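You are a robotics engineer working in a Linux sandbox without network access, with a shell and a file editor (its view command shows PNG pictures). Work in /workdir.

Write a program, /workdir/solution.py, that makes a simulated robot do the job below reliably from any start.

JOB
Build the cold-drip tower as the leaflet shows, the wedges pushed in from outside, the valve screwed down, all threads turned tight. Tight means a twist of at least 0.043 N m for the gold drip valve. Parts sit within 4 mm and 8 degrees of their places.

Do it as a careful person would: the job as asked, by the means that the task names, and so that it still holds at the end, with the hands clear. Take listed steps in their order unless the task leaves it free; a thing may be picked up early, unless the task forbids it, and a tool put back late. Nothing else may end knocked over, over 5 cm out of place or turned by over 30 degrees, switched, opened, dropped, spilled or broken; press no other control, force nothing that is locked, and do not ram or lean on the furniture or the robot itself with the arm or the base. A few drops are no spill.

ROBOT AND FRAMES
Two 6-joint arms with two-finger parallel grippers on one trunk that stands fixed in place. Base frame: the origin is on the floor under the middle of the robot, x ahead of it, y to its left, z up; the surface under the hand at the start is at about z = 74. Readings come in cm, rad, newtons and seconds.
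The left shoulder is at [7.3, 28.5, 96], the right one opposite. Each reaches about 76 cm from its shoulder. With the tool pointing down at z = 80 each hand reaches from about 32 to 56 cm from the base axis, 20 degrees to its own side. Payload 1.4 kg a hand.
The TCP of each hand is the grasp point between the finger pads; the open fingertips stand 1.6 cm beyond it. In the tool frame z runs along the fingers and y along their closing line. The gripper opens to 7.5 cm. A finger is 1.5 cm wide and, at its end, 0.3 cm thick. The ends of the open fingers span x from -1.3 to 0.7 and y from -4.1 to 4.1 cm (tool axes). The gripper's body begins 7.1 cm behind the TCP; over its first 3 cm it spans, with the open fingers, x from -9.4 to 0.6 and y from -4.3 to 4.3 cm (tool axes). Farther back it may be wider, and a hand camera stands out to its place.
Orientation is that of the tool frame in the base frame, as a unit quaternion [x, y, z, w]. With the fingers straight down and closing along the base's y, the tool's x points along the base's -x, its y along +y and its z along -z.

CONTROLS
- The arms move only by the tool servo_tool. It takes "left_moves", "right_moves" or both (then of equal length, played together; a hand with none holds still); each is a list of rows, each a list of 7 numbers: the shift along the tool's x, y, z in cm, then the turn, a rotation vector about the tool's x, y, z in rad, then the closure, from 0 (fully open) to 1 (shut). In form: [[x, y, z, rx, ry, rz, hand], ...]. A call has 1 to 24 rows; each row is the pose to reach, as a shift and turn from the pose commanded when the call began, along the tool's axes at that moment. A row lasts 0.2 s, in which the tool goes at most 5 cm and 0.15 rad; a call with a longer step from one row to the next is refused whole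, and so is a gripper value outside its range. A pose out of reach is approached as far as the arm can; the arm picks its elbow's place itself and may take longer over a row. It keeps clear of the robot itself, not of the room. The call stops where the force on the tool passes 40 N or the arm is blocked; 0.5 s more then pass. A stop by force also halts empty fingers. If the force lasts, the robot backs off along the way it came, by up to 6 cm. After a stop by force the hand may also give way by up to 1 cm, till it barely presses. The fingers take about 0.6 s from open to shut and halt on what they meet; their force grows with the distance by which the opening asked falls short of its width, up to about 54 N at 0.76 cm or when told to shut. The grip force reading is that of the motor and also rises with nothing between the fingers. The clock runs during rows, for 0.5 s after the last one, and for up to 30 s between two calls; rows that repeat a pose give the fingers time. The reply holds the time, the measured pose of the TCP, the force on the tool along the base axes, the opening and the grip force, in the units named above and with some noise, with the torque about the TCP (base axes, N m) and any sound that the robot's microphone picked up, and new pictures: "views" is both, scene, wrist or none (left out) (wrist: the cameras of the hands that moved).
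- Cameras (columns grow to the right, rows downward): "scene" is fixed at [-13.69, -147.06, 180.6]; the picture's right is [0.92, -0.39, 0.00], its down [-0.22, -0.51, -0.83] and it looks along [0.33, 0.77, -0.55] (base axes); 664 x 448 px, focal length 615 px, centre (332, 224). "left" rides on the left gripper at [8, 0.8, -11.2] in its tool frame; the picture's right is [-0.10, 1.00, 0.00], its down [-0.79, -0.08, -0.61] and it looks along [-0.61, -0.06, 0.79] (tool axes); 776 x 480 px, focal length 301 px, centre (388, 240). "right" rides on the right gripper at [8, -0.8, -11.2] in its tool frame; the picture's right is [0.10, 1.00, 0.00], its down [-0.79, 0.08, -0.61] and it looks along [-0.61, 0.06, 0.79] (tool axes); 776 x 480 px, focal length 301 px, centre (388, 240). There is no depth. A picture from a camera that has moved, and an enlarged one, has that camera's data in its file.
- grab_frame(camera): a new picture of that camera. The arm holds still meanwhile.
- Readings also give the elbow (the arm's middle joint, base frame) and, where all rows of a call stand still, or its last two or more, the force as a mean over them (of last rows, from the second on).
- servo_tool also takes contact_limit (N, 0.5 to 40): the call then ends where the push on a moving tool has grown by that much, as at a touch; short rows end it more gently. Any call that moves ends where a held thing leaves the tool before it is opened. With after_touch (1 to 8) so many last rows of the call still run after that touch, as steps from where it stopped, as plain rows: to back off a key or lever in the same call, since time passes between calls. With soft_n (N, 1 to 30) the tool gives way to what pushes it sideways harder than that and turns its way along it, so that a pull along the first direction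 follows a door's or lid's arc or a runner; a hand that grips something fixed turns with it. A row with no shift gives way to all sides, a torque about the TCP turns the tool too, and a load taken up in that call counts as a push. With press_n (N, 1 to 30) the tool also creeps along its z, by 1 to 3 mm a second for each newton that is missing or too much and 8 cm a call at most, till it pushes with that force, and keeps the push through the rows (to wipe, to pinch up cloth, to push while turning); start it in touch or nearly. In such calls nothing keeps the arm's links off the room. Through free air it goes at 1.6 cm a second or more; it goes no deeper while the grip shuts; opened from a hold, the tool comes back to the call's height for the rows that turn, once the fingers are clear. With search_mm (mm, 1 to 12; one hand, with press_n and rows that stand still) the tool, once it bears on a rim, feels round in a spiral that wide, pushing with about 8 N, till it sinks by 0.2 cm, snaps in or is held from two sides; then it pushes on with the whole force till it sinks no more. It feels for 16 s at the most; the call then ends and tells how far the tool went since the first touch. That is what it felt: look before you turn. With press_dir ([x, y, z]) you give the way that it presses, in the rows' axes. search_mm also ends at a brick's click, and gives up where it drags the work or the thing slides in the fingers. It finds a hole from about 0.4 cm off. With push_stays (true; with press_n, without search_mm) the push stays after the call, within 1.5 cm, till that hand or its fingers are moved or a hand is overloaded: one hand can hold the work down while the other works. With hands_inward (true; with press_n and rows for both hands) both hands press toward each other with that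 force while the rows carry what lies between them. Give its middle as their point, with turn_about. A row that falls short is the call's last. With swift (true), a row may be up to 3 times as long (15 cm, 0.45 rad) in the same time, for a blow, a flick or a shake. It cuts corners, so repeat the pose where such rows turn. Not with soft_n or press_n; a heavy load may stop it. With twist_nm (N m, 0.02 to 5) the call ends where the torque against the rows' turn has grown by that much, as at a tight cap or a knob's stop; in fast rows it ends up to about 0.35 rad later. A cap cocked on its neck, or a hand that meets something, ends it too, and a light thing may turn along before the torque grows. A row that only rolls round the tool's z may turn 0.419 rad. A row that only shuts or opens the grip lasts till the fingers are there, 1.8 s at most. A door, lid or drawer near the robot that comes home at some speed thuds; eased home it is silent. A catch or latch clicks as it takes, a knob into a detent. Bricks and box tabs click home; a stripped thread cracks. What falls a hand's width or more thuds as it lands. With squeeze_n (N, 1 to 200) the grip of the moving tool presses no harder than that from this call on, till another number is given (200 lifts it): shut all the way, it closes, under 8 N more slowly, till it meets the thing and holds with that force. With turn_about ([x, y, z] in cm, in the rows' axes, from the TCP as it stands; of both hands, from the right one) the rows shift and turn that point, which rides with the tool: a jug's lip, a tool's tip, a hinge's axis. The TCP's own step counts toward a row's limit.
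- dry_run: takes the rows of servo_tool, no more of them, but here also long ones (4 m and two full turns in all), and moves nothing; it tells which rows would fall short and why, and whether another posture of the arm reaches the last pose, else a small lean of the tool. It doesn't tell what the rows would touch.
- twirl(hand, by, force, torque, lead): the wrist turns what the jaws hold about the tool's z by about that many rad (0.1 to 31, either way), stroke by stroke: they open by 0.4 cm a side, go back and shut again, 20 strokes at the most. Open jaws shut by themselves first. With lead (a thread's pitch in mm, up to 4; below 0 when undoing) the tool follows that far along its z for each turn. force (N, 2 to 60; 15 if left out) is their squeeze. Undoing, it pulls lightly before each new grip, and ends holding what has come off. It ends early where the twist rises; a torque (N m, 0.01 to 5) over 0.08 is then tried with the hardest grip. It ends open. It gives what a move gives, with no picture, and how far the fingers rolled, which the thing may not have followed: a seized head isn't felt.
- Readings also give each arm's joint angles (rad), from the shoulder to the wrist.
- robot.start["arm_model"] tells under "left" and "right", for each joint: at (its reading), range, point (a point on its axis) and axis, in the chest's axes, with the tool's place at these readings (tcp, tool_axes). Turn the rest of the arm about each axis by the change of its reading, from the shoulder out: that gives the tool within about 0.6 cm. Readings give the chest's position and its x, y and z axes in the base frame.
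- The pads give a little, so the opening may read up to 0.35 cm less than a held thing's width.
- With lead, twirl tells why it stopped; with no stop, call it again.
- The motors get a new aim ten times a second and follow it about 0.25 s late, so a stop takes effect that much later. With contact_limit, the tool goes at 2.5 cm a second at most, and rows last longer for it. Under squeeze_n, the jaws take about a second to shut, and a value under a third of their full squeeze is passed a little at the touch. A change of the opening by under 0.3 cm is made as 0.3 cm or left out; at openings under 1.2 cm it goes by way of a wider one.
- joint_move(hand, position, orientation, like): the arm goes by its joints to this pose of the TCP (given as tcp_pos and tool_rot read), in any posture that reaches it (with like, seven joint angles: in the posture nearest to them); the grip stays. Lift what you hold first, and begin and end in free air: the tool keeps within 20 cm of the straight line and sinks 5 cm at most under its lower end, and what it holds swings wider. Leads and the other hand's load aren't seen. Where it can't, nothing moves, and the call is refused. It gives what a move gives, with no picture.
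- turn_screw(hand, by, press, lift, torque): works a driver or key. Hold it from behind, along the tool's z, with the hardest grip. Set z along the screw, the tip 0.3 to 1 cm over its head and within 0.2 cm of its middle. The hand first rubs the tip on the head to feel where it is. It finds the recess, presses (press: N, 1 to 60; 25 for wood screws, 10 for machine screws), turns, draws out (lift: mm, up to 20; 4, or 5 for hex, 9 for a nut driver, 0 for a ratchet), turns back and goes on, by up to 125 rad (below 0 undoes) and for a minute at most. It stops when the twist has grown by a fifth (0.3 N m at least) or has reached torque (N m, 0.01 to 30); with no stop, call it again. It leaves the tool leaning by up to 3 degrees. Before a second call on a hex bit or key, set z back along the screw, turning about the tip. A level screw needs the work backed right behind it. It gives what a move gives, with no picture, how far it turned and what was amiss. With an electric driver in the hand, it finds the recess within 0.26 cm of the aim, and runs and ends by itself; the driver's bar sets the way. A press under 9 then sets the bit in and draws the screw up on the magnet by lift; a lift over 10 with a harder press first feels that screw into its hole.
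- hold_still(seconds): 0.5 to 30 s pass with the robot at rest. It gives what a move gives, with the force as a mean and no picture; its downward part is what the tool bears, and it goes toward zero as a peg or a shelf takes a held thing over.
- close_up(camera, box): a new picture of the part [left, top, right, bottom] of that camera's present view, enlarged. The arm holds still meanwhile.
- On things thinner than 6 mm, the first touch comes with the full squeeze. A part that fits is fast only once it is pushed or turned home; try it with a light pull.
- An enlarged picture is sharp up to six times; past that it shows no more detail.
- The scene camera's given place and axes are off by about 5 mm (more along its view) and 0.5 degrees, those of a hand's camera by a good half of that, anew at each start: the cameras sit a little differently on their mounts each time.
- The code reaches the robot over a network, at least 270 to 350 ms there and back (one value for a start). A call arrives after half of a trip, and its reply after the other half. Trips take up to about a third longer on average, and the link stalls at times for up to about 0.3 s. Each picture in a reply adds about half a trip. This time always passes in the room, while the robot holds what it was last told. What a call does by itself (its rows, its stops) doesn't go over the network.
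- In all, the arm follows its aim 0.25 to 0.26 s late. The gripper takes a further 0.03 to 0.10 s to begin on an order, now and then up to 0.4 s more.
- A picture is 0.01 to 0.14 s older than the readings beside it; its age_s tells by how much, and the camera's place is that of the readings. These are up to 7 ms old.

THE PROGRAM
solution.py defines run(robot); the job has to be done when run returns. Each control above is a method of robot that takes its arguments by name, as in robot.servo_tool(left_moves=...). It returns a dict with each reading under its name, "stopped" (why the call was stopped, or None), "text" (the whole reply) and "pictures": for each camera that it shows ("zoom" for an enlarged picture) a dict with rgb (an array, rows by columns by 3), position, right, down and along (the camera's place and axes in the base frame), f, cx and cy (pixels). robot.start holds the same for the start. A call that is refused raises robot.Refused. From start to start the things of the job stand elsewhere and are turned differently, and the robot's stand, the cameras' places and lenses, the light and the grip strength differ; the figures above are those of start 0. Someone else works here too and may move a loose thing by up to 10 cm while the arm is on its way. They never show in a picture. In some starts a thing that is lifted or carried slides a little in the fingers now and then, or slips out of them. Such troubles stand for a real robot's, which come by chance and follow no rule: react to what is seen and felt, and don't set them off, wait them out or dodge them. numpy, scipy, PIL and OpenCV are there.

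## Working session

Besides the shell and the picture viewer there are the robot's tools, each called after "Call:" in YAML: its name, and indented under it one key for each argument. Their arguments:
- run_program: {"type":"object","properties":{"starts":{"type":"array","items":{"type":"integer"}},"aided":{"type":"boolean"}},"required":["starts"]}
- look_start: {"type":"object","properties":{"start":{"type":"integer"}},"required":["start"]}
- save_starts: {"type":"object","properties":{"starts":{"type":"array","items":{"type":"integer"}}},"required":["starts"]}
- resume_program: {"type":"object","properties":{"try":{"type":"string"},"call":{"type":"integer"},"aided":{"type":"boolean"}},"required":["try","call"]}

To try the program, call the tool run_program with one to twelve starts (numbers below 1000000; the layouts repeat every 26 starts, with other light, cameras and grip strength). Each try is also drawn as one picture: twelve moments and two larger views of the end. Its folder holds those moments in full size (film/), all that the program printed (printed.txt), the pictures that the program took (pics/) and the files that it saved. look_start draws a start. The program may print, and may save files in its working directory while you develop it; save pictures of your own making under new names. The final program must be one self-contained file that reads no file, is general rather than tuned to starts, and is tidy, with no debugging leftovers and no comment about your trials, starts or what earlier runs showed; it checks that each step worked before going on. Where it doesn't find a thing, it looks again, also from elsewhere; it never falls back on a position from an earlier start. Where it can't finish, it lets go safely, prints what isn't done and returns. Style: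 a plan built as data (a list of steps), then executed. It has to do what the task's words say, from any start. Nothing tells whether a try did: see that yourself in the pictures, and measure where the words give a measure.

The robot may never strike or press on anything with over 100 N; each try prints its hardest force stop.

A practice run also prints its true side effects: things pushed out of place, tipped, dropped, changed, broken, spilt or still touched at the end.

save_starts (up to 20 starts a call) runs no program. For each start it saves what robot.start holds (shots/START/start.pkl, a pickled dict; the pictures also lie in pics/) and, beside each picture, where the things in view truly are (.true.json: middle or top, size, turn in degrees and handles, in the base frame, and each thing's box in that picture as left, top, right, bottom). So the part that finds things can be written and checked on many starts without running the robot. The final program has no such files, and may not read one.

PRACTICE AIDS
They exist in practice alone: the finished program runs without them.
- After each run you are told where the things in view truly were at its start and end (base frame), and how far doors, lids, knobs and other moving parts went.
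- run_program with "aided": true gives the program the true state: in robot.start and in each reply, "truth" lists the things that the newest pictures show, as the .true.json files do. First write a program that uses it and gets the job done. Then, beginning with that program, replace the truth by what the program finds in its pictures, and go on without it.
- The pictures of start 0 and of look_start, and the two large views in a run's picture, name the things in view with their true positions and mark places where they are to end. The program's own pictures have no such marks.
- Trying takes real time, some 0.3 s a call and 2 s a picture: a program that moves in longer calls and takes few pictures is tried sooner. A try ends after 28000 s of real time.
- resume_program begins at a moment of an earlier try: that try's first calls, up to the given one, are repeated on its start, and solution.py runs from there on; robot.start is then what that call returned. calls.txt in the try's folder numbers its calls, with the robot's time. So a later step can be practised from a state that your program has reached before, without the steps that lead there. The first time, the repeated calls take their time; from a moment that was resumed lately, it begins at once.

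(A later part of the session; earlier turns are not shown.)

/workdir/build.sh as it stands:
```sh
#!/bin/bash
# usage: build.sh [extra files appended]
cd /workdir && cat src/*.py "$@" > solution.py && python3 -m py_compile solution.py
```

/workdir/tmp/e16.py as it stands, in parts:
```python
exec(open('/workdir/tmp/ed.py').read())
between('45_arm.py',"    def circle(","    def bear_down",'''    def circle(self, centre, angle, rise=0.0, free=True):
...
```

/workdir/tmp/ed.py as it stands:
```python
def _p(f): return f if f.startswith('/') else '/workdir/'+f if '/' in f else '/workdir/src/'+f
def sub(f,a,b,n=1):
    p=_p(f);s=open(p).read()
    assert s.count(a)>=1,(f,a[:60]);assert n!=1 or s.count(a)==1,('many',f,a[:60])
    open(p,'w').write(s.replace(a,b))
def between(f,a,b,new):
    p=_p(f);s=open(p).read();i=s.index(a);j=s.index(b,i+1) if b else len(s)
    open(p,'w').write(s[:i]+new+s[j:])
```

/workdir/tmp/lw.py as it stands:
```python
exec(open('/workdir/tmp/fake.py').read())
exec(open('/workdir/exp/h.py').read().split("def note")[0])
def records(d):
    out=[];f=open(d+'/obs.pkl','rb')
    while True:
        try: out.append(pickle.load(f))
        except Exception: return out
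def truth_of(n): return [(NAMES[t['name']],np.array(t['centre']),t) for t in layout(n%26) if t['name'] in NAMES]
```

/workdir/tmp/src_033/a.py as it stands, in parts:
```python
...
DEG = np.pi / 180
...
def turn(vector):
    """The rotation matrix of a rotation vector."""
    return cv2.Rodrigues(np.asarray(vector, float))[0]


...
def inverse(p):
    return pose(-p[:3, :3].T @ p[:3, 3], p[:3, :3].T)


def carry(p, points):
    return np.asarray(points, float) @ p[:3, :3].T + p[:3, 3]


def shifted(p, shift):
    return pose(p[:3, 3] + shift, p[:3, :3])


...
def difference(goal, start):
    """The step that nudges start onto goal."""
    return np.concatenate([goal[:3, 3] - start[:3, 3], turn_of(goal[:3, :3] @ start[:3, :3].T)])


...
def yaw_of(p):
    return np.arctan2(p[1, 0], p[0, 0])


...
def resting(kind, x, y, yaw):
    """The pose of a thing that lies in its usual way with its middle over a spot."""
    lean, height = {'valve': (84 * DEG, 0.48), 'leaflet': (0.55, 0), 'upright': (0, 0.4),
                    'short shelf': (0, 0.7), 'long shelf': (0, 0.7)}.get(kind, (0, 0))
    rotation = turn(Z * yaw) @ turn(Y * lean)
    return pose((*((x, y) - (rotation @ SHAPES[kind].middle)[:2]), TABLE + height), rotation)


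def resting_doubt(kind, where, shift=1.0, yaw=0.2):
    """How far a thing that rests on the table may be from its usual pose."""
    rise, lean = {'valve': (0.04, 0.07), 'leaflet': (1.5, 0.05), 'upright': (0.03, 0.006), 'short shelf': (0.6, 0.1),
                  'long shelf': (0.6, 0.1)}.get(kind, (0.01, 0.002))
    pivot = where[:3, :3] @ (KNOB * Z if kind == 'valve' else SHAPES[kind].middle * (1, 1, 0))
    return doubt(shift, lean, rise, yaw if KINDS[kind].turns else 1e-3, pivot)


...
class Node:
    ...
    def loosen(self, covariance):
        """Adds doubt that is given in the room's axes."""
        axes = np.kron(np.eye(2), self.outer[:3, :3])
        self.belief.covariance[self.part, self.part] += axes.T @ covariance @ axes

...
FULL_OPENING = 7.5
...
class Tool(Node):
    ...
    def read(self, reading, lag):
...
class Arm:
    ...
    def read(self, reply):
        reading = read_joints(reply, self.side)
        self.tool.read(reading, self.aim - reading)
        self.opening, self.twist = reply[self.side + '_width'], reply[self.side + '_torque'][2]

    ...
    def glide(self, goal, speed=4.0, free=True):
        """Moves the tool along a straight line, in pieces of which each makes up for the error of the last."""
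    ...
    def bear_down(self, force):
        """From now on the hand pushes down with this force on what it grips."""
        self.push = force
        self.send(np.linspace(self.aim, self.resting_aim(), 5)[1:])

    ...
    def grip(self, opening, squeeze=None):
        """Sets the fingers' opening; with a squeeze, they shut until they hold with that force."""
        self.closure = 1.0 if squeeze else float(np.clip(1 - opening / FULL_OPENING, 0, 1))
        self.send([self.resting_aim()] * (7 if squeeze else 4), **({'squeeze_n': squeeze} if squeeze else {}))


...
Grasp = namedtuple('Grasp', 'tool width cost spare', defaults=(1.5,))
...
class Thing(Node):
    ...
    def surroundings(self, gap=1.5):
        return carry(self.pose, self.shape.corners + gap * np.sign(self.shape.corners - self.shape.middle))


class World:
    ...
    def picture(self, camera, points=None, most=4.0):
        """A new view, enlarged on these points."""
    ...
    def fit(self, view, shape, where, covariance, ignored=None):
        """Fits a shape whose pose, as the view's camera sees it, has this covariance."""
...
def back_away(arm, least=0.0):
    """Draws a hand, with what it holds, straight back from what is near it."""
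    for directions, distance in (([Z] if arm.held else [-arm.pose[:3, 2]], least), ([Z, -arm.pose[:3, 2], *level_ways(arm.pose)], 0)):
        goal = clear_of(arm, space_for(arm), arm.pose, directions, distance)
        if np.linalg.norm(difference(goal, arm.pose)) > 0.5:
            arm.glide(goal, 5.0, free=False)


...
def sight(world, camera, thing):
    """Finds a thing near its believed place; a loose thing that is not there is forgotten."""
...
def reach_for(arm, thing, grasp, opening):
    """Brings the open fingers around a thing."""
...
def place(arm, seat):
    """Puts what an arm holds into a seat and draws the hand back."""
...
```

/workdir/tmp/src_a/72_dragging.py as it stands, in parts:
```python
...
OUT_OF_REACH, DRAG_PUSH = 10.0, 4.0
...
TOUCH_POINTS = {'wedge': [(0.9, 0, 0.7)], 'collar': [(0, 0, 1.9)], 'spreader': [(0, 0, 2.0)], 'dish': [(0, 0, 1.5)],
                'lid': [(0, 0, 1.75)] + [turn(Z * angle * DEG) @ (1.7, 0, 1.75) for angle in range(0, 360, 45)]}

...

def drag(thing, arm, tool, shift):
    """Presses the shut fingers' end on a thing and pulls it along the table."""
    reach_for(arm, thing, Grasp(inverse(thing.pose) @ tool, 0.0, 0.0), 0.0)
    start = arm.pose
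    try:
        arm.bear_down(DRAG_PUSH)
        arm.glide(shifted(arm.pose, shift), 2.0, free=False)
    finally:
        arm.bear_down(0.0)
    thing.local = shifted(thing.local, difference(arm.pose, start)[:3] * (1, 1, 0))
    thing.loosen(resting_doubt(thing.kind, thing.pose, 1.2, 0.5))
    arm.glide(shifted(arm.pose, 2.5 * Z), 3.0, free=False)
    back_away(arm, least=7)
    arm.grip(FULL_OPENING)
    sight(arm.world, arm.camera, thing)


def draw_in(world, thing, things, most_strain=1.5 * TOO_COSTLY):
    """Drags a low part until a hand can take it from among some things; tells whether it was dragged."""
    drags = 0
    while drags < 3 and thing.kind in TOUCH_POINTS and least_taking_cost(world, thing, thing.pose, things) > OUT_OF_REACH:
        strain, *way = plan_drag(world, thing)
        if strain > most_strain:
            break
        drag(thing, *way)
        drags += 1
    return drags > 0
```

```bash
cd /workdir && cat tmp/q12.py | head -30; python3 tmp/q12.py 034_start11 105 118 6; python3 - <<'E'
import pickle,numpy as np
np.set_printoptions(suppress=True,precision=2,linewidth=200)
f=open('/workdir/runs/034_start11/obs.pkl','rb')
while True:
    try: r=pickle.load(f)
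    except EOFError: break
    except Exception as e: print(e);break
    if r[0]=='call' and (109<=r[1]<=117 or 149<=r[1]<=156 or 183<=r[1]<=192):
        d=r[4];print(r[1],r[2],np.round(d['time'],1),d['right_force'],r[6][1][:3,3].round(2),d['right_tcp_pos'])
E
```

```text
"""q12.py RUN n...: raw pictures"""
exec(open('/workdir/tmp/ov.py').read().split("if __name__")[0])
d=glob.glob('/workdir/runs/*'+sys.argv[1])[0];V=views_of(d);ims=[]
N=[n for n in sorted(V) if int(sys.argv[2])<=n<=int(sys.argv[3])];print([(n,V[n]['cam'],int(pic_of(d,n)[0]['f'])) for n in N])
for i in np.unique(np.linspace(0,len(N)-1,int(sys.argv[4])).astype(int)):
    im=cv2.resize(pic_of(d,N[i])[1],(388,240));cv2.putText(im,'%d %s'%(N[i],V[N[i]]['cam']),(3,14),0,.5,(255,0,0),2);ims.append(im)
sheet(ims,4)
[(106, 'right', 747), (108, 'right', 666), (110, 'right', 601), (118, 'right', 692)]
109 servo_tool 117.6 [-17.0, 0.3, 5.7] [ 77.47 -27.64  77.42] [78.35, -27.47, 76.15]
111 servo_tool 119.7 [-1.7, -0.5, 4.2] [ 77.38 -27.37  76.88] [78.29, -27.48, 76.02]
112 servo_tool 124.1 [11.7, 0.7, -3.9] [ 71.62 -28.24  74.98] [72.55, -28.59, 73.97]
113 servo_tool 128.6 [8.3, 1.1, -3.6] [ 66.83 -29.39  75.08] [67.75, -29.77, 73.93]
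114 servo_tool 130.2 [3.5, 0.5, -2.9] [ 66.89 -29.37  75.15] [67.8, -29.7, 73.94]
115 servo_tool 133.0 [8.0, -0.8, -4.9] [ 66.78 -29.39  77.2 ] [67.73, -29.68, 76.07]
116 servo_tool 136.0 [9.4, -0.7, -5.7] [ 66.69 -29.41  81.84] [67.63, -29.68, 80.76]
117 servo_tool 137.6 [4.6, 0.2, -1.9] [ 66.72 -29.41  81.87] [67.64, -29.67, 80.73]
150 servo_tool 182.5 [-3.1, 0.3, 2.1] [ 77.29 -27.71  76.86] [78.21, -28.36, 76.13]
151 servo_tool 187.0 [11.5, -0.7, -4.3] [ 71.56 -28.57  75.02] [72.44, -29.17, 74.01]
152 servo_tool 191.4 [9.0, 2.2, -3.6] [ 66.79 -29.82  75.07] [67.7, -30.23, 73.95]
153 servo_tool 193.0 [3.4, -0.4, -2.5] [ 66.83 -29.93  75.14] [67.7, -30.21, 73.97]
154 servo_tool 195.8 [7.6, -1.0, -6.4] [ 66.73 -29.89  77.29] [67.66, -30.2, 76.18]
155 servo_tool 199.0 [7.4, -0.2, -4.4] [ 60.91 -29.95  80.92] [61.82, -30.26, 79.74]
156 servo_tool 201.1 [5.1, -0.3, -4.1] [ 60.77 -29.97  81.58] [61.65, -30.22, 80.43]
184 servo_tool 240.5 [-11.2, 0.7, 5.7] [ 76.34 -27.71  76.82] [77.17, -27.72, 75.7]
185 servo_tool 244.9 [11.2, -0.2, -3.1] [ 70.82 -28.58  75.09] [71.72, -28.96, 74.0]
186 servo_tool 249.4 [8.6, 0.1, -3.2] [ 65.99 -29.8   75.19] [66.84, -30.21, 73.93]
187 servo_tool 251.0 [1.6, 0.7, -2.7] [ 65.94 -29.84  75.17] [66.83, -30.17, 73.95]
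188 servo_tool 253.8 [8.2, -0.4, -5.3] [ 65.83 -29.83  77.39] [66.75, -30.16, 76.17]
189 servo_tool 256.6 [7.6, 0.2, -4.1] [ 62.4  -29.89  79.22] [63.33, -30.14, 78.07]
190 servo_tool 259.5 [6.1, 0.4, -4.9] [ 59.07 -29.85  81.48] [60.04, -30.13, 80.28]
191 servo_tool 261.6 [4.7, 0.2, -4.4] [ 58.93 -29.87  82.15] [59.85, -30.07, 80.9]
192 servo_tool 263.2 [2.8, 1.5, -2.7] [ 58.84 -29.86  81.97] [59.8, -30.08, 80.81]
```

View /workdir/tmp/v.png

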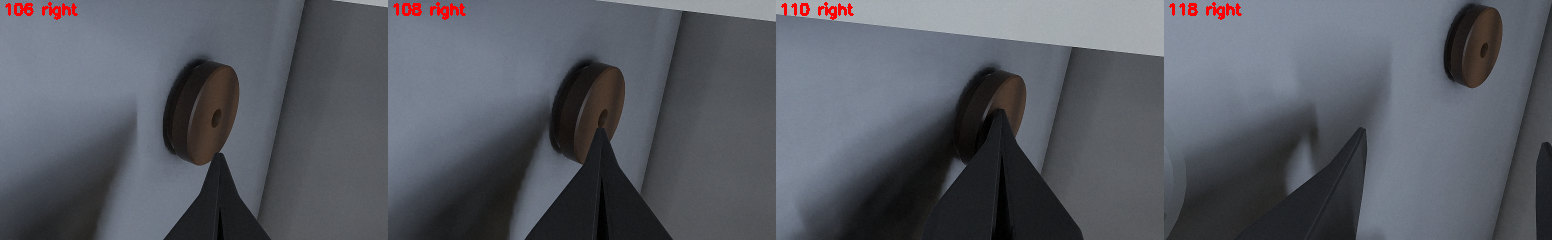

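```bash
cd /workdir && cat src/55_world.py; grep -n -A3 "'lid'\|'wedge'\|'collar'\|'spreader'\|'dish'" src/20_shapes.py | cut -c1-220 | head -60
```

```text
# ---------------------------------------------------------------- watching the table

def camera_pose(picture):
    axes = np.array([picture['right'], picture['down'], picture['along']]).T
    return pose(picture['position'], Rotation.from_matrix(axes).as_matrix())


class Camera(Node):
    def __init__(self, name, picture, belief, parent, local, covariance):
        super().__init__(belief, parent, local, covariance)
        self.name = name
        self.lens = {'rgb': np.zeros_like(picture['rgb']), **{key: picture[key] for key in ('f', 'cx', 'cy')}}


class Thing(Node):
    SLOT_PLAY = np.diag([1.0, 1.5, 0.2, 0.3, 1.3, 1.0]) ** 2
    SLOT_HOLD = np.diag(np.array([0.25, 0.15, 0.04, 0.007, 1.0, 0.06]) ** -2)

    def __init__(self, belief, kind, where, covariance):
        super().__init__(belief, None, where, covariance)
        self.kind, self.shape, self.slot = kind, SHAPES[kind], None
        self.first_ray, self.credit, self.certain = None, 0.0, kind == 'leaflet'

    def loosen(self, covariance):
        """Adds doubt; an upright that stands in its slot can do little else than lean along the tower."""
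        axes = np.kron(np.eye(2), self.pose[:3, :3])
        super().loosen(covariance if self.slot is None else covariance[4, 4] * axes @ self.SLOT_PLAY @ axes.T)

    def jostle(self):
        """Allows for a part's being brushed by the next; an upright then falls back to how it rests in its slot."""
        self.loosen(doubt(0.015, 0.0015))
        if self.slot is not None:
            slope = np.eye(len(self.belief.covariance))[self.part]
            self.belief.update(slope, self.SLOT_HOLD, self.SLOT_HOLD @ difference(self.slot, self.local))

    def witness(self, view, support):
        """Notes a fit; a thing is certain once it has fitted well and has been seen from two sides."""
        self.credit = max(self.credit, support)
        self.certain = self.certain or self.shows_anew(view) and self.credit > (0.42 if self.shape.clear else 0.7)

    def shows_anew(self, view):
        """Whether a view could make the thing certain, by showing it from another side than it was found from."""
        return not self.certain and unit(self.middle - view.camera[:3, 3]) @ self.first_ray < 0.97

    @property
    def middle(self):
        return carry(self.pose, self.shape.middle)

    @property
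    def corners(self):
        return carry(self.pose, self.shape.corners)

    def surroundings(self, gap=1.5):
        return carry(self.pose, self.shape.corners + gap * np.sign(self.shape.corners - self.shape.middle))


class World:
    """The robot and the things around it, as far as they are known."""

    def __init__(self, robot):
        self.robot, self.belief, self.things, self.placed = robot, Belief(), [], {}
        self.random = np.random.default_rng(0)
        self.arms = self.left, self.right = [Arm(self, side, robot.start) for side in ('left', 'right')]
        self.last_seen, self.site, self.area, picture = {}, None, None, robot.start['pictures']['scene']
        self.scene = Camera('scene', picture, self.belief, None, camera_pose(picture), doubt(0.7, 0.008))

    def call(self, control, **arguments):
        reply = getattr(self.robot, control)(**arguments)
        for arm in self.arms if 'left_joint angles' in reply else ():
            arm.read(reply)
        return reply

    def other(self, arm):
        return self.left if arm is self.right else self.right

    def all(self, kind):
        return [thing for thing in self.things if thing.kind == kind]

    def poses(self):
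        return {name: thing.pose for name, thing in self.placed.items()}

    def forget(self, thing):
        self.things.remove(thing)
        self.last_seen[thing.kind] = thing.middle

    def missing(self):
        """The kinds of which not all are known for certain."""
        return [kind for kind in KINDS if sum(thing.certain for thing in self.all(kind)) < KINDS[kind].count]

    def within(self, points, beyond=0.0):
        """Whether points lie over the part of the table that things were seen on."""
        return (np.abs(points[..., :2] - self.area.mean(0)) < np.ptp(self.area, axis=0) / 2 + beyond).all((-1, -2))

    def strays(self, where):
        """Whether a pose lies too far to the side of the known things to be on their table."""
        return len(self.things) > 10 and abs(where[1, 3] - np.median([thing.middle[1] for thing in self.things])) > 70

    def view(self, camera, picture):
        """A view with the robot's own parts marked as standing in the way."""
        for arm in self.arms:
            if arm.camera is camera:
                arm.read_picture(picture)
        view = View(picture, camera.pose)
        view.source = camera
        for arm in self.arms:
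            if arm.camera is camera:
                pieces = [[*FINGER_BACK[:2], *FINGER_PAD[:3], (-2.6, 0, -1.125)],
                          [*FINGER_BACK[1:], (0.65, 0, -7), (-9.9, 0, -5.1), (-9.9, 2.3, -7), (-2.6, 0, -1.125)]]
                for half in [half for piece in pieces for half in np.split(both_fingers(piece, arm.opening), 2)]:
                    view.cover(carry(arm.pose, half), view.mask)
                view.cover(carry(arm.pose, list(itertools.product((-9.6, 0.9), (-5.2, 5.2), (-5.9, -14)))), view.mask)
                view.mask = cv2.dilate(view.mask, np.ones((5 + 2 * int(view.focal / 300),) * 2, np.uint8))
            else:
                centres, radii = arm.balls(arm.joints)
                view.balls = np.vstack([view.balls, np.column_stack([centres[0], np.maximum(radii, 0.3) + 0.1])])
        return view

    def picture(self, camera, points=None, most=4.0):
        """A new view, enlarged on these points."""
        whole = View(camera.lens, camera.pose)
        pixels = np.clip(whole.project(points)[0] if points is not None else [(0, 0), whole.size], 0, whole.size)
        share = np.clip(((pixels.max(0) - pixels.min(0) + 16) / whole.size).max(), 1 / most, 1)
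        if share > 0.85:
            return self.view(camera, self.call('grab_frame', camera=camera.name)['pictures'][camera.name])
        corner = np.clip((pixels.max(0) + pixels.min(0) - share * whole.size) / 2, 0, (1 - share) * whole.size)
        return self.close_up(camera, [*corner, *(corner + share * whole.size)])

    def close_up(self, camera, part):
        return self.view(camera, self.call('close_up', camera=camera.name, box=[int(value) for value in part])['pictures']['zoom'])

    def fit(self, view, shape, where, covariance, ignored=None):
        """Fits a shape whose pose, as the view's camera sees it, has this covariance."""
        view.camera = view.source.pose
        view.solids = [(thing.shape, thing.pose) for thing in self.things if thing is not ignored]
        ray = unit(carry(where, shape.middle) - view.camera[:3, 3])
        slopes = np.array([np.hstack([np.eye(3), -skew(offset)]) for offset in shape.corners @ where[:3, :3].T])
        slopes = (np.eye(3) - np.outer(ray, ray)) @ slopes
        reach = 2.2 * np.sqrt(np.trace(slopes @ covariance @ slopes.swapaxes(1, 2), axis1=1, axis2=2).mean())
        prior = np.linalg.inv(covariance + 1e-8 * np.eye(6))
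        if reach < 0.7:
            return fit_pose(view, shape, where, prior, reach / 2), prior
        span = 0 if shape.round and lean_of(where) < 0.5 else min(int(np.sqrt(covariance[5, 5]) * shape.radius * 4), 6)
        return search(view, shape, where, prior, min(reach, 8.0), np.arange(-span, span + 1) * 0.45 / shape.radius), prior

    def observe(self, view, thing, leeway=1.0):
        """Corrects the belief by a thing's edges.  Tells whether it was seen, or None if it is out of sight."""
        where = thing.pose
        slope = thing.slope(where[:3, 3]) - view.source.slope(where[:3, 3])
        expected = slope @ self.belief.covariance @ slope.T
        moved = leeway ** 2 * doubt(0.12, 0.012, pivot=thing.middle - where[:3, 3])
        fit, prior = self.fit(view, thing.shape, where, expected + moved, thing)
        if fit.length < (2 if fit.share > 0.1 else 6):
            return None
        if fit.support < (0.4 if thing.shape.clear or thing.kind == 'basket' else 0.5) + 0.06 * (leeway > 2):
            return False
        pull = (fit.information + prior) @ difference(fit.pose, where)
        tight = expected @ np.linalg.inv(np.eye(6) + fit.information @ expected)
        if pull @ (np.linalg.inv(fit.information + prior) - tight) @ pull > 20:
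            seen_from_aside = isinstance(thing.parent, Tool) and thing.parent is not view.source.parent
            thing.loosen(moved / (9 if seen_from_aside else 1))
            if seen_from_aside:
                thing.parent.unsettle(0.004 * leeway)
            elif isinstance(thing.parent, Thing):
                thing.parent.loosen(leeway ** 2 * doubt(0.12, 1e-3, rise=1e-3, yaw=0.012))
        self.belief.update(slope, fit.information, pull)
        if fit.share > 0.4:
            thing.witness(view, fit.support)
        return True

    def follow(self, view, thing, leeways=(1, 3, 7)):
        """Observes a thing that may have moved, with more and more leeway."""
        return next((seen for seen in (self.observe(view, thing, leeway) for leeway in leeways) if seen is not False), False)

    def evidence(self, view, thing):
        """How much of a thing's outline a view shows where it should be, or -1 if it shows too little of that place."""
        slope = thing.slope(thing.pose[:3, 3]) - view.source.slope(thing.pose[:3, 3])
        fit = self.fit(view, thing.shape, thing.pose, slope @ self.belief.covariance @ slope.T + doubt(0.25, 0.005, yaw=0.03), thing)[0]
        return fit.support if fit.share > 0.3 else -1.0

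    def misread(self, view, thing):
        """Whether a loose thing fits a view clearly better if it points another way."""
        first, *others = (self.fit(view, thing.shape, start, resting_doubt(thing.kind, start, 0.2, 0.05), thing)[0]
                          for start in readings(thing.kind, thing.pose))
        return any(fit.support > first.support + 0.1 and fit.support * fit.length > 1.1 * first.support * first.length for fit in others)

    def landmarks(self, view, most=8, besides=()):
        """Corrects the belief by the solid things that show best in a view; tells whether most were where they should be."""
        def shown(thing):
            pixels, depth = view.project(carry(thing.pose, thing.shape.points[::8]))
            return view.shows(pixels).sum() / depth.mean() * (3 if thing.kind == 'base' else 1)

        plain = [thing for thing in self.things if not thing.shape.clear and thing.kind != 'leaflet' and thing not in besides]
        seen = [self.observe(view, thing) for thing in sorted(filter(shown, plain), key=shown, reverse=True)[:most]]
        return seen.count(False) <= max(seen.count(True), 1)

    def find_fingers(self, arm):
        """Calibrates a hand camera's mount by the outline of the fingers."""
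        lines = [pair for line in (FINGER_BACK[:3], FINGER_PAD) for pair in zip(line, line[1:])] + [(FINGER_BACK[0], FINGER_PAD[0])]
        shape = Shape([box(-1, 1, 1, -1, 1)], lines=both_fingers(lines, arm.opening), clear=True)
        view = self.picture(arm.camera, carry(arm.pose, list(itertools.product((0.65,), (-6, 6), (2.5, -4)))))
        view.mask[:], view.balls, where = 0, view.balls[:0], arm.pose
        prior = np.linalg.inv(arm.tool.doubt_from(arm.camera, where[:3, 3]))
        fit = search(view, shape, where, prior, 1.2)
        if fit.support > 0.6:
            slope = arm.tool.slope(where[:3, 3]) - arm.camera.slope(where[:3, 3])
            self.belief.update(slope, fit.information, (fit.information + prior) @ difference(fit.pose, where))
        return fit.support > 0.6

    def explained(self, view):
        """A mask of what the robot and the known things cover in a view."""
        taken = view.mask.copy()
        for thing in self.things:
            for piece in thing.shape.pieces:
                view.cover(carry(thing.pose, piece), taken)
        pixels, depths = view.project(view.balls[:, :3])
        for pixel, depth, radius in zip(pixels, depths, view.balls[:, 3]):
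            if depth > 2 * radius:
                cv2.circle(taken, np.clip(pixel, -2e4, 2e4).astype(int).tolist(), int(radius * view.focal / depth), 1, -1)
        return cv2.dilate(taken, np.ones((3, 3), np.uint8))

    def try_kind(self, view, kind, where, shift):
        """Fits a kind of thing near a resting pose; tells the fit and how much speaks for it, 0 if it is not there."""
        shape, slope = SHAPES[kind], view.source.slope(where[:3, 3])
        covariance = np.diag(np.diag(slope @ self.belief.covariance @ slope.T) * (0, 0, 1, 1, 1, 0))
        fit = self.fit(view, shape, where, covariance + resting_doubt(kind, where, shift, shift / shape.radius))[0]
        inside, around = likeness(view, kind, fit.pose, np.zeros((1, 3)), self.explained(view))
        plausible = inside[0] > (0.2 if shape.clear else 0.38) and around[0] > (0.75 if kind == 'wedge' and fit.support < 0.67 else 0.45)
        plausible = (plausible or shape.radius > 7 and fit.support > 0.72) and fit.share > 0.45
        if KINDS[kind].stuff == 'white':
            middle = sampled(view, 'white', carry(fit.pose, WHITE_MIDDLES[kind] * Z), view.mask, 0)
            plausible = plausible and (middle > 0.5) == (kind == 'spreader')
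        plausible = plausible and fit.support > LEAST_SUPPORT.get(kind, 0.55) and self.vacant(kind, fit.pose)
        return fit, (fit.support - 0.4) * fit.length * plausible

    def guesses(self, view, kind):
        if kind == 'upright':
            return [resting(kind, *carry(rack.pose, side * RACK_PITCH / 2 * X)[:2], yaw_of(rack.pose))
                    for rack in self.all('rack') for side in (-1, 1)]
        return sightings(view, kind, self.explained(view))

    def scan(self, view, kinds):
        """Looks for missing things in a view and confirms each by a close picture."""
        for kind in [kind for kind in kinds if kind in self.missing()]:
            shape = SHAPES[kind]
            view.camera, view.solids = view.source.pose, []
            for guess in self.guesses(view, kind):
                if kind in self.missing() and self.vacant(kind, guess) and not self.strays(guess):
                    fit = self.try_kind(view, kind, guess, 0.5)[0]
                    if fit.support > LEAST_SUPPORT.get(kind, 0.55) - 0.15 and fit.share > 0.25:
                        around = carry(fit.pose, shape.corners + 1.5 * np.sign(shape.corners - shape.middle))
                        self.confirm(self.picture(view.source, around, 6.0), kind, fit.pose)

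    def vacant(self, kind, where):
        """Whether no known thing fills the place."""
        inner = carry(where, SHAPES[kind].hull)
        return all((thing.shape.distance(carry(inverse(thing.pose), inner)) < -0.3).mean() < 0.15 and
                   np.linalg.norm(thing.middle - carry(where, SHAPES[kind].middle)) > (0.5 if 'rest' in (kind, thing.kind) else 2.5)
                   for thing in self.things)

    def confirm(self, view, kind, where):
        """Takes a sighting in, as the kind of thing that fits the view best."""
        pixel = view.project(carry(where, SHAPES[kind].middle))[0]
        options = []
        for rival in next((group for group in LOOK_ALIKE if kind in group), [kind]):
            spot = view.on_level(pixel, carry(resting(rival, 0, 0, 0), SHAPES[rival].middle)[2])
            for start in readings(rival, resting(rival, *spot[:2], yaw_of(where))):
                options.append((rival, *self.try_kind(view, rival, start, 0.3 if rival == kind else 0.6)))
        kind, fit, merit = max(options, key=lambda option: option[2])
        if merit > 0 and kind in self.missing():
            usual = resting(kind, *carry(fit.pose, SHAPES[kind].middle)[:2], yaw_of(fit.pose))
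            thing = Thing(self.belief, kind, usual, resting_doubt(kind, usual, 4.0))
            slope = thing.slope(usual[:3, 3]) - view.source.slope(usual[:3, 3])
            self.belief.update(slope, fit.information, fit.information @ difference(fit.pose, usual))
            thing.first_ray, thing.credit = unit(thing.middle - view.camera[:3, 3]), fit.support
            self.things.append(thing)

    def second_looks(self, view):
        """Looks closely at the uncertain things that a view shows from a new side, and drops those that others make needless."""
        for thing in self.things:
            if thing.shows_anew(view) and view.shows(view.project(thing.corners)[0]).mean() > 0.45:
                self.follow(self.picture(view.source, thing.surroundings(), 6.0), thing, (1, 2))
        self.things = [thing for thing in self.things if not self.strays(thing.pose)]
        self.things = [thing for thing in self.things if thing.certain or thing.kind in self.missing()]

    def search_with(self, camera):
        """Scans all that a camera sees: the whole picture, then, for small things, its parts."""
        whole = self.picture(camera)
        self.landmarks(whole)
        self.second_looks(whole)
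        self.scan(whole, KINDS)
        for corner in itertools.product((0, 0.32, 0.64), repeat=2):
            small = [kind for kind in self.missing() if SHAPES[kind].radius < 7]
            pixels = (corner + np.mgrid[0:0.36:6j, 0:0.36:6j].reshape(2, -1).T) * (whole.size - 1)
            spots = whole.on_level(pixels, TABLE)[:, :2]
            useful = ((spots > TABLE_LOW) & (spots < TABLE_HIGH)).all(1) & whole.shows(pixels, 0)
            if small and useful.mean() > 0.2:
                self.scan(self.close_up(camera, [*pixels[0], *pixels[-1]]), small)
193:    'wedge': wedge(),
194:    'dish': turned([(0, 0), (2.8, 0), (2.9, 0.1), (2.9, 1.48), (2.74, 1.48), (2.66, 0.4), (0, 0.4)], (3, 4, 5)),
195-    'carafe': turned([(0, 0), (2.26, 0), (2.5, 0.29), (2.5, 4.06), (2.27, 4.54), (1.98, 5.14), (1.7, 5.44), (1.7, 6.2), (1.44, 6.2),
196-                      (1.44, 5.44), (2.3, 4.0), (2.3, 0.4), (0, 0.4)], (7, 8), clear=True),
197:    'collar': turned([(1.0, 0), (1.3, 0), (1.35, 0.8), (2.4, 0.86), (2.4, 1.9), (2.3, 1.9), (0.98, 1.1)], (4, 6)),
198-    'brewing glass': turned(glass(5.3), (1, 3, 5, 6, 8, 9), clear=True),
199-    'basket': turned([(0, 0), (1.6, 0), (1.6, 2.8), (2.2, 2.8), (2.45, 3.1), (2.45, 3.84), (2.8, 3.84), (2.8, 4.7), (2.76, 4.7),
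200-                      (2.76, 4.05), (2.3, 4.05), (2.38, 3.3), (1.51, 2.91), (1.51, 0.3), (0, 0.3)], (7, 10, 11, 12, 13)),
201:    'spreader': turned([(0, 0), (2.45, 0), (2.45, 0.3), (0.6, 0.3), (0.6, 0.8), (0.78, 0.9), (0.78, 1.8), (0.55, 2.0), (0, 2.0)], (2,)),
202-    'blue glass': turned(glass(7.5), (1, 3, 5, 6), clear=True),
203:    'lid': turned([(0.48, 0), (2.45, 0), (2.47, 0.72), (2.8, 0.72), (2.8, 1.63), (2.68, 1.75), (0.54, 1.75), (0.48, 1.65)], (4, 6)),
204-    'valve': turned([(0, 0), (0.15, 0), (0.3, 0.74), (0.3, 7.0), (0.87, 7.0), (0.87, 7.6), (1.3, 7.6), (1.3, 8.72), (0.9, 8.9), (0, 8.9)],
205-                    (4, 6, 7)),
206-    'rack': Shape([box(-7.5, 7.5, 4.0, 0, 1.95)], lines=box_lines(-7.5, 7.5, 4.0, 0, 1.95)),
```

```bash
cd /workdir && cat tmp/q5.py | head -30; cat src/52_grasps.py
```

```text
exec(open('/workdir/tmp/lw.py').read())
import time
for n in (11,9):
    w=load_world('tmp/W/%d.pkl'%n)
    if n==9:
        u=resting('wedge',17.9,9.6,-69*DEG);t=Thing(w.belief,'wedge',u,resting_doubt('wedge',u,.1,.02));t.certain=True;w.things.append(t);w.area[0,0]=16.6
    print(n,w.area.round(1).tolist(),[np.round(space_for(a).clearance(lookout(a,*s))[0],1).item() for s in LOOKOUTS[-2:] for a in w.arms],[np.round(a.margin(lookout(a,*s)[None])[0],2).item() for s in LOOKOUTS[-2:] for a in w.arms])
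    for t in w.things:
        if t.kind in GRASPS:
            c=least_taking_cost(w,t,t.pose,{});c2=least_taking_cost(w,t,t.pose,obstacles(w,t))
            if c2>4:
                print('  ',t.kind,t.middle.round(1),'cost %.1f %.1f'%(c,c2))
                if t.kind in TOUCH_POINTS:
                    t0=time.time();r=plan_drag(w,t);print('     ',round(r[0],1),r[1].side,r[2][:3,2].round(2),r[3].round(1),'%.1fs'%(time.time()-t0))


# ---------------------------------------------------------------- ways to hold the parts, and their seats

Grasp = namedtuple('Grasp', 'tool width cost spare', defaults=(1.5,))
Grasp.__doc__ = "The tool's pose in a part's frame, the part's width there, a penalty, and how much wider the fingers open."
PAD = np.array([0.1, 0, 1.0])
TILTS, BACK_TILTS = (-15, 0, 10, 20, 30, 38, 45, 50), (-42, -28)
STANDOFF, HOVER, KNOB_OPENING = 5.0, 1.2, 5.0


def pinch(point, heading, tilt, width, cost=0.0):
    axes = tool_axes(heading * DEG, tilt * DEG)
    return Grasp(pose(point - axes @ PAD, axes), width, cost)


def pinches(lowest, width, tilts=BACK_TILTS + TILTS, x=0.0, headings=(0,), cost=0.0):
    """Grasps whose fingertips come down to a height on the part; those that show it from aside are preferred."""
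    return [pinch((x, 0, lowest + 0.6 * np.cos(tilt * DEG) + 0.55 * np.sin(abs(tilt) * DEG)), heading, tilt, width,
                  cost + abs(tilt - 25) / 100) for tilt in tilts for heading in headings]


def slot_pinches(lowest, width, tilts, x, cost=0.0):
    """Grasps along a board with one fingertip in a slot."""
    return [grasp._replace(spare=0.8) for grasp in pinches(lowest, width, tilts, x, (90, -90), cost)]


GRASPS = {
    'base': slot_pinches(0.7, 2.63, TILTS[1:7], x=9.19),
    'upright': [pinch((0, 0, height), 90, tilt, 1.2, tilt / 100)
                for height, tilt in ((19.5, 10), (19, 25), (17.5, 40), (16, 55), (14, 70), (13, 85))],
    'short shelf': pinches(0.25, 5.8, (0, 4, 8), x=-4.5) + pinches(0.25, 5.8, (20, 35, 45), x=-3.0)
    + pinches(0.3, 5.8, (47, 50), x=-8.3, cost=0.5) + slot_pinches(0.35, 4.42, (10, 22, 35), x=4.32, cost=2.0),
    'long shelf': pinches(0.25, 5.8, TILTS[:7]) + pinches(0.25, 5.8, TILTS[1:7], x=-3.5, cost=0.3)
    + slot_pinches(0.45, 4.42, (22,), x=4.32, cost=3.0),
    'wedge': pinches(0.3, 1.6, x=-1.0) + pinches(0.7, 1.6, TILTS[1:7], x=-1.4, headings=(180,), cost=0.6)
    + pinches(1.0, 2.0, TILTS[1:7], x=-1.0, headings=(90, -90), cost=3.0),
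    'dish': pinches(0.62, 5.8),
    'carafe': pinches(2.3, 5.0),
    'collar': pinches(0.7, 4.8),
    'brewing glass': pinches(3.4, 5.6, TILTS + (60,)),
    'basket': pinches(3.9, 5.6, TILTS + (60,)),
    'spreader': pinches(0.65, 1.56),
    'blue glass': pinches(4.2, 5.6, TILTS + (60,)),
    'lid': pinches(0.8, 5.6),
    'valve': [pinch(KNOB * Z, 0, tilt, 2.6) for tilt in (60, 72, 84, 96, 108, 120, 130, -45, -60, -75, -90)],
}
CLAMPS = pinches(0.95, 3.2, TILTS[1:] + (60,), x=-0.4, headings=(90, -90))
SQUEEZES = {'base': 60, 'upright': 35, 'short shelf': 45, 'long shelf': 45}

UPRIGHTS = ('first upright', 'second upright')
Seat = namedtuple('Seat', 'name kind on local gates way short', defaults=(Z, 0.0))
Seat.__doc__ = """A part's place: its pose in the frames of the parts it sits on, and the way out of it.  Each gate is a
distance along that way where the fit gets narrower, with the error that may be left there; short is where it is let go."""


def seat_pose(seat, poses, out=0.0):
    """The pose of a part some way out of its seat; poses maps the names of the parts in place to their poses."""
    local = seat.local @ pose(out * seat.way)
    if seat.on == UPRIGHTS:
        a, b = (carry(poses[name], local[:3, 3]) for name in UPRIGHTS)
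        return pose((a + b) / 2, turn(Z * np.arctan2(b[1] - a[1], b[0] - a[0])))
    if len(seat.on) == 2:
        shelf, post = (poses[name] for name in seat.on)
        local = shifted(local, carry(inverse(shelf) @ post, (UPPER_SHOULDER + 1.6) * Z) * (1, 1, 0))
    return poses[seat.on[0]] @ local if seat.on else local


def on_table(kind, x, y, yaw):
    where = resting(kind, x, y, yaw)
    where[2, 3] = TABLE if kind != 'valve' else where[2, 3]
    return Seat('the table', kind, (), where, ((0.3, 0.4),), where[2, :3])


def turns_of(kind):
    """The turns about its own axis that leave a part as it was."""
    count = 24 if SHAPES[kind].round else KINDS[kind].turns
    return np.array([flat_pose(0, 0, 2 * np.pi * i / count, 0) for i in range(count)])


def opening_for(grasp, letting_go=False):
    return min(grasp.width + (0.8 if letting_go else grasp.spare), FULL_OPENING)


def backed(tools, distance):
    return tools @ pose(-distance * Z)


def strain_of(arm, tools, room, margin):
    """What tool poses cost for little room about the hand, little margin in the joints, and likeness to poses that went wrong."""
    snags = sum(np.exp(-(((tools - snag)[..., :3, :] * (2, 2, 2, 0.15)) ** 2).sum((-1, -2))) for snag in arm.snags)
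    return 6 * np.exp(-np.maximum(room, -1) / 0.35) + 4 * np.exp(-np.maximum(margin, -0.2) / 0.06) + 3 * snags


def grasp_costs(arm, kind, grasps, stations, things, letting_go=False):
    """What each grasp and turn costs for a part that passes some poses and is taken or left at the first of them.

    things maps obstacles to their poses."""
    tools = np.array(stations) @ (turns_of(kind) @ np.array([grasp.tool for grasp in grasps])[:, None])[:, :, None]
    joints = arm.solve(np.concatenate([tools, backed(tools[:, :, :1], STANDOFF / 2), backed(tools[:, :, :1], STANDOFF)], 2))
    margin, room = arm.margin(joints).min(2), np.full(tools.shape[:2], -1.0)
    for i, grasp in enumerate(grasps):
        possible = margin[i] > -0.05
        if possible.any():
            space = Space(arm, things, opening_for(grasp, letting_go))
            room[i, possible] = space.clearance(joints[i, possible], 2.5, wary=True).reshape(possible.sum(), -1).min(1)
    return strain_of(arm, tools[:, :, 0], room, margin) + [[grasp.cost / 2] for grasp in grasps]


def taking_costs(arm, thing, where, things):
    return grasp_costs(arm, thing.kind, GRASPS[thing.kind], [where, shifted(where, 3 * Z)], things)


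def giving_costs(arm, seat, poses, things, grasps=None):
    stations = [seat_pose(seat, poses, out) for out in np.linspace(seat.short, seat.gates[0][0] + 0.5, 3)]
    stations.append(shifted(stations[-1], HOVER * Z))
    return grasp_costs(arm, seat.kind, grasps or GRASPS[seat.kind], stations, things, letting_go=True)


def clamping_costs(arm, wedge, things):
    return grasp_costs(arm, 'wedge', CLAMPS, [wedge], things)[:, 0]


def best_stroke(arms, valve, things):
    """The cost, the arm, the grasp and the angle of the best way to turn the knob of a valve at a pose."""
    options, step = [], 10
    for arm, tilt in itertools.product(arms, (10, 20, 30, 40, 50, 60)):
        grasps = pinches(7.45, 2.6, [tilt], headings=range(0, -480, -step))
        tools = valve @ np.array([grasp.tool for grasp in grasps])
        joints = arm.solve(np.array([tools, pose(0.8 * Z) @ tools, backed(tools, 3.0)]))
        margin = arm.margin(joints).min(0)
        fine = margin > 0.1
        if fine.any():
            fine[fine] = Space(arm, things, KNOB_OPENING).clearance(joints[0, fine]) > 1.5
        for first in range(360 // step):
            span = max(np.cumprod(fine[first:first + 13]).sum() - 1, 0) * step
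            options.append((240 / (span + 10) + tilt / 60 - min(margin[first], 0.4), arm, grasps[first], span * DEG))
    return min(options, key=lambda option: option[0])


Move = namedtuple('Move', 'cost arm grasp turn')
TOO_COSTLY = 7.0


def best_move(arms, kind, taking, giving):
    """The best arm, grasp and turn to take a part with, from each arm's costs at the two ends."""
    totals = np.array([a.min(1) + b.min(1) for a, b in zip(taking, giving)])
    side, grasp = np.unravel_index(totals.argmin(), totals.shape)
    return Move(totals.min(), arms[side], GRASPS[kind][grasp], turns_of(kind)[taking[side][grasp].argmin()])


SEATS = {seat.name: seat for seat in (
    Seat('first upright', 'upright', ('base',), pose((-SLOT_AT, 0, 0.4)), ((1.6, 0.07),)),
    Seat('second upright', 'upright', ('base',), pose((SLOT_AT, 0, 0.4)), ((1.6, 0.07),)),
    Seat('dish', 'dish', ('base',), pose(1.55 * Z), ((0.45, 0.09),)),
    Seat('carafe', 'carafe', ('dish',), pose(0.4 * Z), ((1.1, 0.12),)),
    Seat('collar', 'collar', ('carafe',), pose(5.4 * Z), ((0.8, 0.07),)),
    Seat('short shelf', 'short shelf', UPRIGHTS, pose(LOWER_SHOULDER * Z), ((12.6, 0.09), (9.5, 0.1))),
    Seat('brewing glass', 'brewing glass', ('short shelf',), pose(-1.4 * Z), ((2.6, 0.15),)),
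    Seat('basket', 'basket', ('brewing glass',), pose(1.46 * Z), ((3.84, 0.25), (1.04, 0.12))),
    Seat('spreader', 'spreader', ('basket',), pose(4.05 * Z), ((0.65, 0.12),)),
    Seat('long shelf', 'long shelf', UPRIGHTS, pose(UPPER_SHOULDER * Z), ((3.1, 0.09),)),
    Seat('first wedge', 'wedge', ('long shelf', 'first upright'), flat_pose(-0.6, 0, 0, 1.28), ((2.4, 0.07),), -X, 1.0),
    Seat('second wedge', 'wedge', ('long shelf', 'second upright'), flat_pose(0.6, 0, np.pi, 1.28), ((2.4, 0.07),), -X, 1.0),
    Seat('blue glass', 'blue glass', ('long shelf',), pose(-1.4 * Z), ((2.6, 0.15),)),
    Seat('lid', 'lid', ('blue glass',), pose(6.78 * Z), ((0.72, 0.06),)),
    Seat('valve', 'valve', ('lid',), pose(-5.18 * Z), ((6.95, 0.1),), Z, 0.25),
)}
```

```bash
cd /workdir && python3 - <<'E'
exec(open('/workdir/tmp/ed.py').read())
sub('72_dragging.py',"[turn(Z * angle * DEG) @ (1.7, 0, 1.75) for angle in range(0, 360, 45)]","[turn(Z * angle * DEG) @ (0.8, 0, 1.75) for angle in range(0, 360, 45)]")
between('72_dragging.py','def drag(thing','def draw_in','''def find_along(world, camera, thing, way):
    """Finds a thing that may have stayed behind anywhere on its way to its believed place."""
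    view = world.picture(camera, np.vstack([thing.surroundings(), thing.surroundings() - way]))
    spread = resting_doubt(thing.kind, thing.pose, 1.2, 0.5)
    fits = [world.fit(view, thing.shape, shifted(thing.pose, -share * way), spread, thing)[0] for share in np.linspace(0, 1, 5)]
    found = max(fits, key=lambda fit: fit.support * fit.share).pose
    thing.local = resting(thing.kind, *carry(found, thing.shape.middle)[:2], yaw_of(found))
    thing.loosen(spread / 4)
    sight(world, camera, thing)


def drag(thing, arm, tool, shift):
    """Presses the shut fingers' end on a thing and pulls it along the table."""
    reach_for(arm, thing, Grasp(inverse(thing.pose) @ tool, 0.0, 0.0), 0.0)
    start = arm.pose
    try:
        arm.bear_down(DRAG_PUSH)
        arm.glide(shifted(arm.pose, shift), 2.0, free=False)
    finally:
        arm.bear_down(0.0)
    way = difference(arm.pose, start)[:3] * (1, 1, 0)
    thing.local = shifted(thing.local, way)
    arm.glide(shifted(arm.pose, 3 * Z), 3.0, free=False)
    back_away(arm, least=7)
    arm.grip(FULL_OPENING)
    find_along(arm.world, arm.camera, thing, way)


''')
E
grep -n "def resting" -A14 src/*.py | cut -c1-200 | head -50; ./build.sh exp/h.py; python3 tmp/q5.py
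```

```text
src/35_finding.py:23:def resting(kind, x, y, yaw):
src/35_finding.py-24-    """The pose of a thing that lies in its usual way with its middle over a spot."""
src/35_finding.py-25-    lean, height = {'valve': (84 * DEG, 0.48), 'leaflet': (0.55, 0), 'upright': (0, 0.4),
src/35_finding.py-26-                    'short shelf': (0, 0.7), 'long shelf': (0, 0.7)}.get(kind, (0, 0))
src/35_finding.py-27-    rotation = turn(Z * yaw) @ turn(Y * lean)
src/35_finding.py-28-    return pose((*((x, y) - (rotation @ SHAPES[kind].middle)[:2]), TABLE + height), rotation)
src/35_finding.py-29-
src/35_finding.py-30-
src/35_finding.py:31:def resting_doubt(kind, where, shift=1.0, yaw=0.2):
src/35_finding.py-32-    """How far a thing that rests on the table may be from its usual pose."""
src/35_finding.py-33-    rise, lean = {'valve': (0.04, 0.07), 'leaflet': (1.5, 0.05), 'upright': (0.03, 0.006), 'short shelf': (0.6, 0.1),
src/35_finding.py-34-                  'long shelf': (0.6, 0.1)}.get(kind, (0.01, 0.002))
src/35_finding.py-35-    pivot = where[:3, :3] @ (KNOB * Z if kind == 'valve' else SHAPES[kind].middle * (1, 1, 0))
src/35_finding.py-36-    return doubt(shift, lean, rise, yaw if KINDS[kind].turns else 1e-3, pivot)
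src/35_finding.py-37-
src/35_finding.py-38-
src/35_finding.py-39-def readings(kind, where):
src/35_finding.py-40-    """A pose, and for a wedge the three others that its head alone would allow."""
src/35_finding.py-41-    return [about(carry(where, -X), Z * quarter * np.pi / 2) @ where for quarter in range(4 if kind == 'wedge' else 1)]
src/35_finding.py-42-
src/35_finding.py-43-
src/35_finding.py-44-def ramp(values, low, high):
src/35_finding.py-45-    return np.clip((values - low) / (high - low), 0, 1)
--
src/45_arm.py:130:    def resting_aim(self):
src/45_arm.py-131-        """An aim at which the joints stay where they are."""
src/45_arm.py-132-        band = self.friction(self.tool.reading)
src/45_arm.py-133-        return self.tool.reading + np.clip(self.aim - self.tool.reading, *(0.65 * band + 0.35 * band.mean(0)))
src/45_arm.py-134-
src/45_arm.py-135-    def read(self, reply):
src/45_arm.py-136-        reading = read_joints(reply, self.side)
src/45_arm.py-137-        self.tool.read(reading, self.aim - reading)
src/45_arm.py-138-        self.opening, self.twist = reply[self.side + '_width'], reply[self.side + '_torque'][2]
src/45_arm.py-139-
src/45_arm.py-140-    def read_picture(self, picture):
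src/45_arm.py-141-        """The camera's place in a picture tells the present readings."""
src/45_arm.py-142-        reading = joints_for(inverse(self.nominal_shoulder) @ camera_pose(picture) @ inverse(self.nominal_mount))
src/45_arm.py-143-        self.tool.read(reading, self.aim - reading)
src/45_arm.py-144-
11 [[27.6, -55.5], [82.9, 34.9]] [3.0, 3.0, 3.0, 3.0] [0.21, 0.16, 0.46, 0.44]
   lid [ 80.1 -28.4  74.9] cost 216.6 216.6
      2.0 right [ 0.84 -0.22 -0.5 ] [-9.7 -2.6  0. ] 1.6s
9 [[16.6, -52.9], [58.4, 41.7]] [3.0, 3.0, 3.0, 3.0] [0.2, 0.17, 0.5, 0.46]
   valve [ 22.6 -43.5  74.8] cost 0.3 6.2
   wedge [17.9  9.6 74.9] cost 93.5 93.5
      0.7 left [-0.66 -0.38 -0.64] [4.9 4.9 0. ] 2.7s
```

```bash
cd /workdir
timeout 500 python3 tmp/dry.py 11 9 2>&1 | tail -12 | cut -c1-200; grep -c . tmp/dry11.txt tmp/dry9.txt; grep -i "trouble\|error\|drag" tmp/dry11.txt tmp/dry9.txt | head
```

```text
11: robot 1864s pics 580 cpu 64s []
9: robot 1757s pics 360 cpu 59s ['second wedge']
second wedge: the wedge is not to be seen
second wedge: the wedge is not to be seen
second wedge: the wedge is not to be seen
second wedge: the wedge is not to be seen
second wedge: the wedge is not to be seen
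tmp/dry11.txt:328
tmp/dry9.txt:193
tmp/dry11.txt:   0    0.0 DRAG lid right [ 80.12 -28.43  74.87] tool z [ 0.84 -0.22 -0.5 ] shift [-9.66 -2.59  0.  ]
tmp/dry11.txt:  24   43.7   dragged to [ 71.18 -31.17  74.87] -0.0
tmp/dry9.txt: 669 1138.5 TROUBLE the wedge is not to be seen
tmp/dry9.txt: 709 1293.1 TROUBLE the wedge is not to be seen
tmp/dry9.txt: 749 1447.7 TROUBLE the wedge is not to be seen
tmp/dry9.txt: 789 1602.3 TROUBLE the wedge is not to be seen
tmp/dry9.txt: 829 1756.9 TROUBLE the wedge is not to be seen
```

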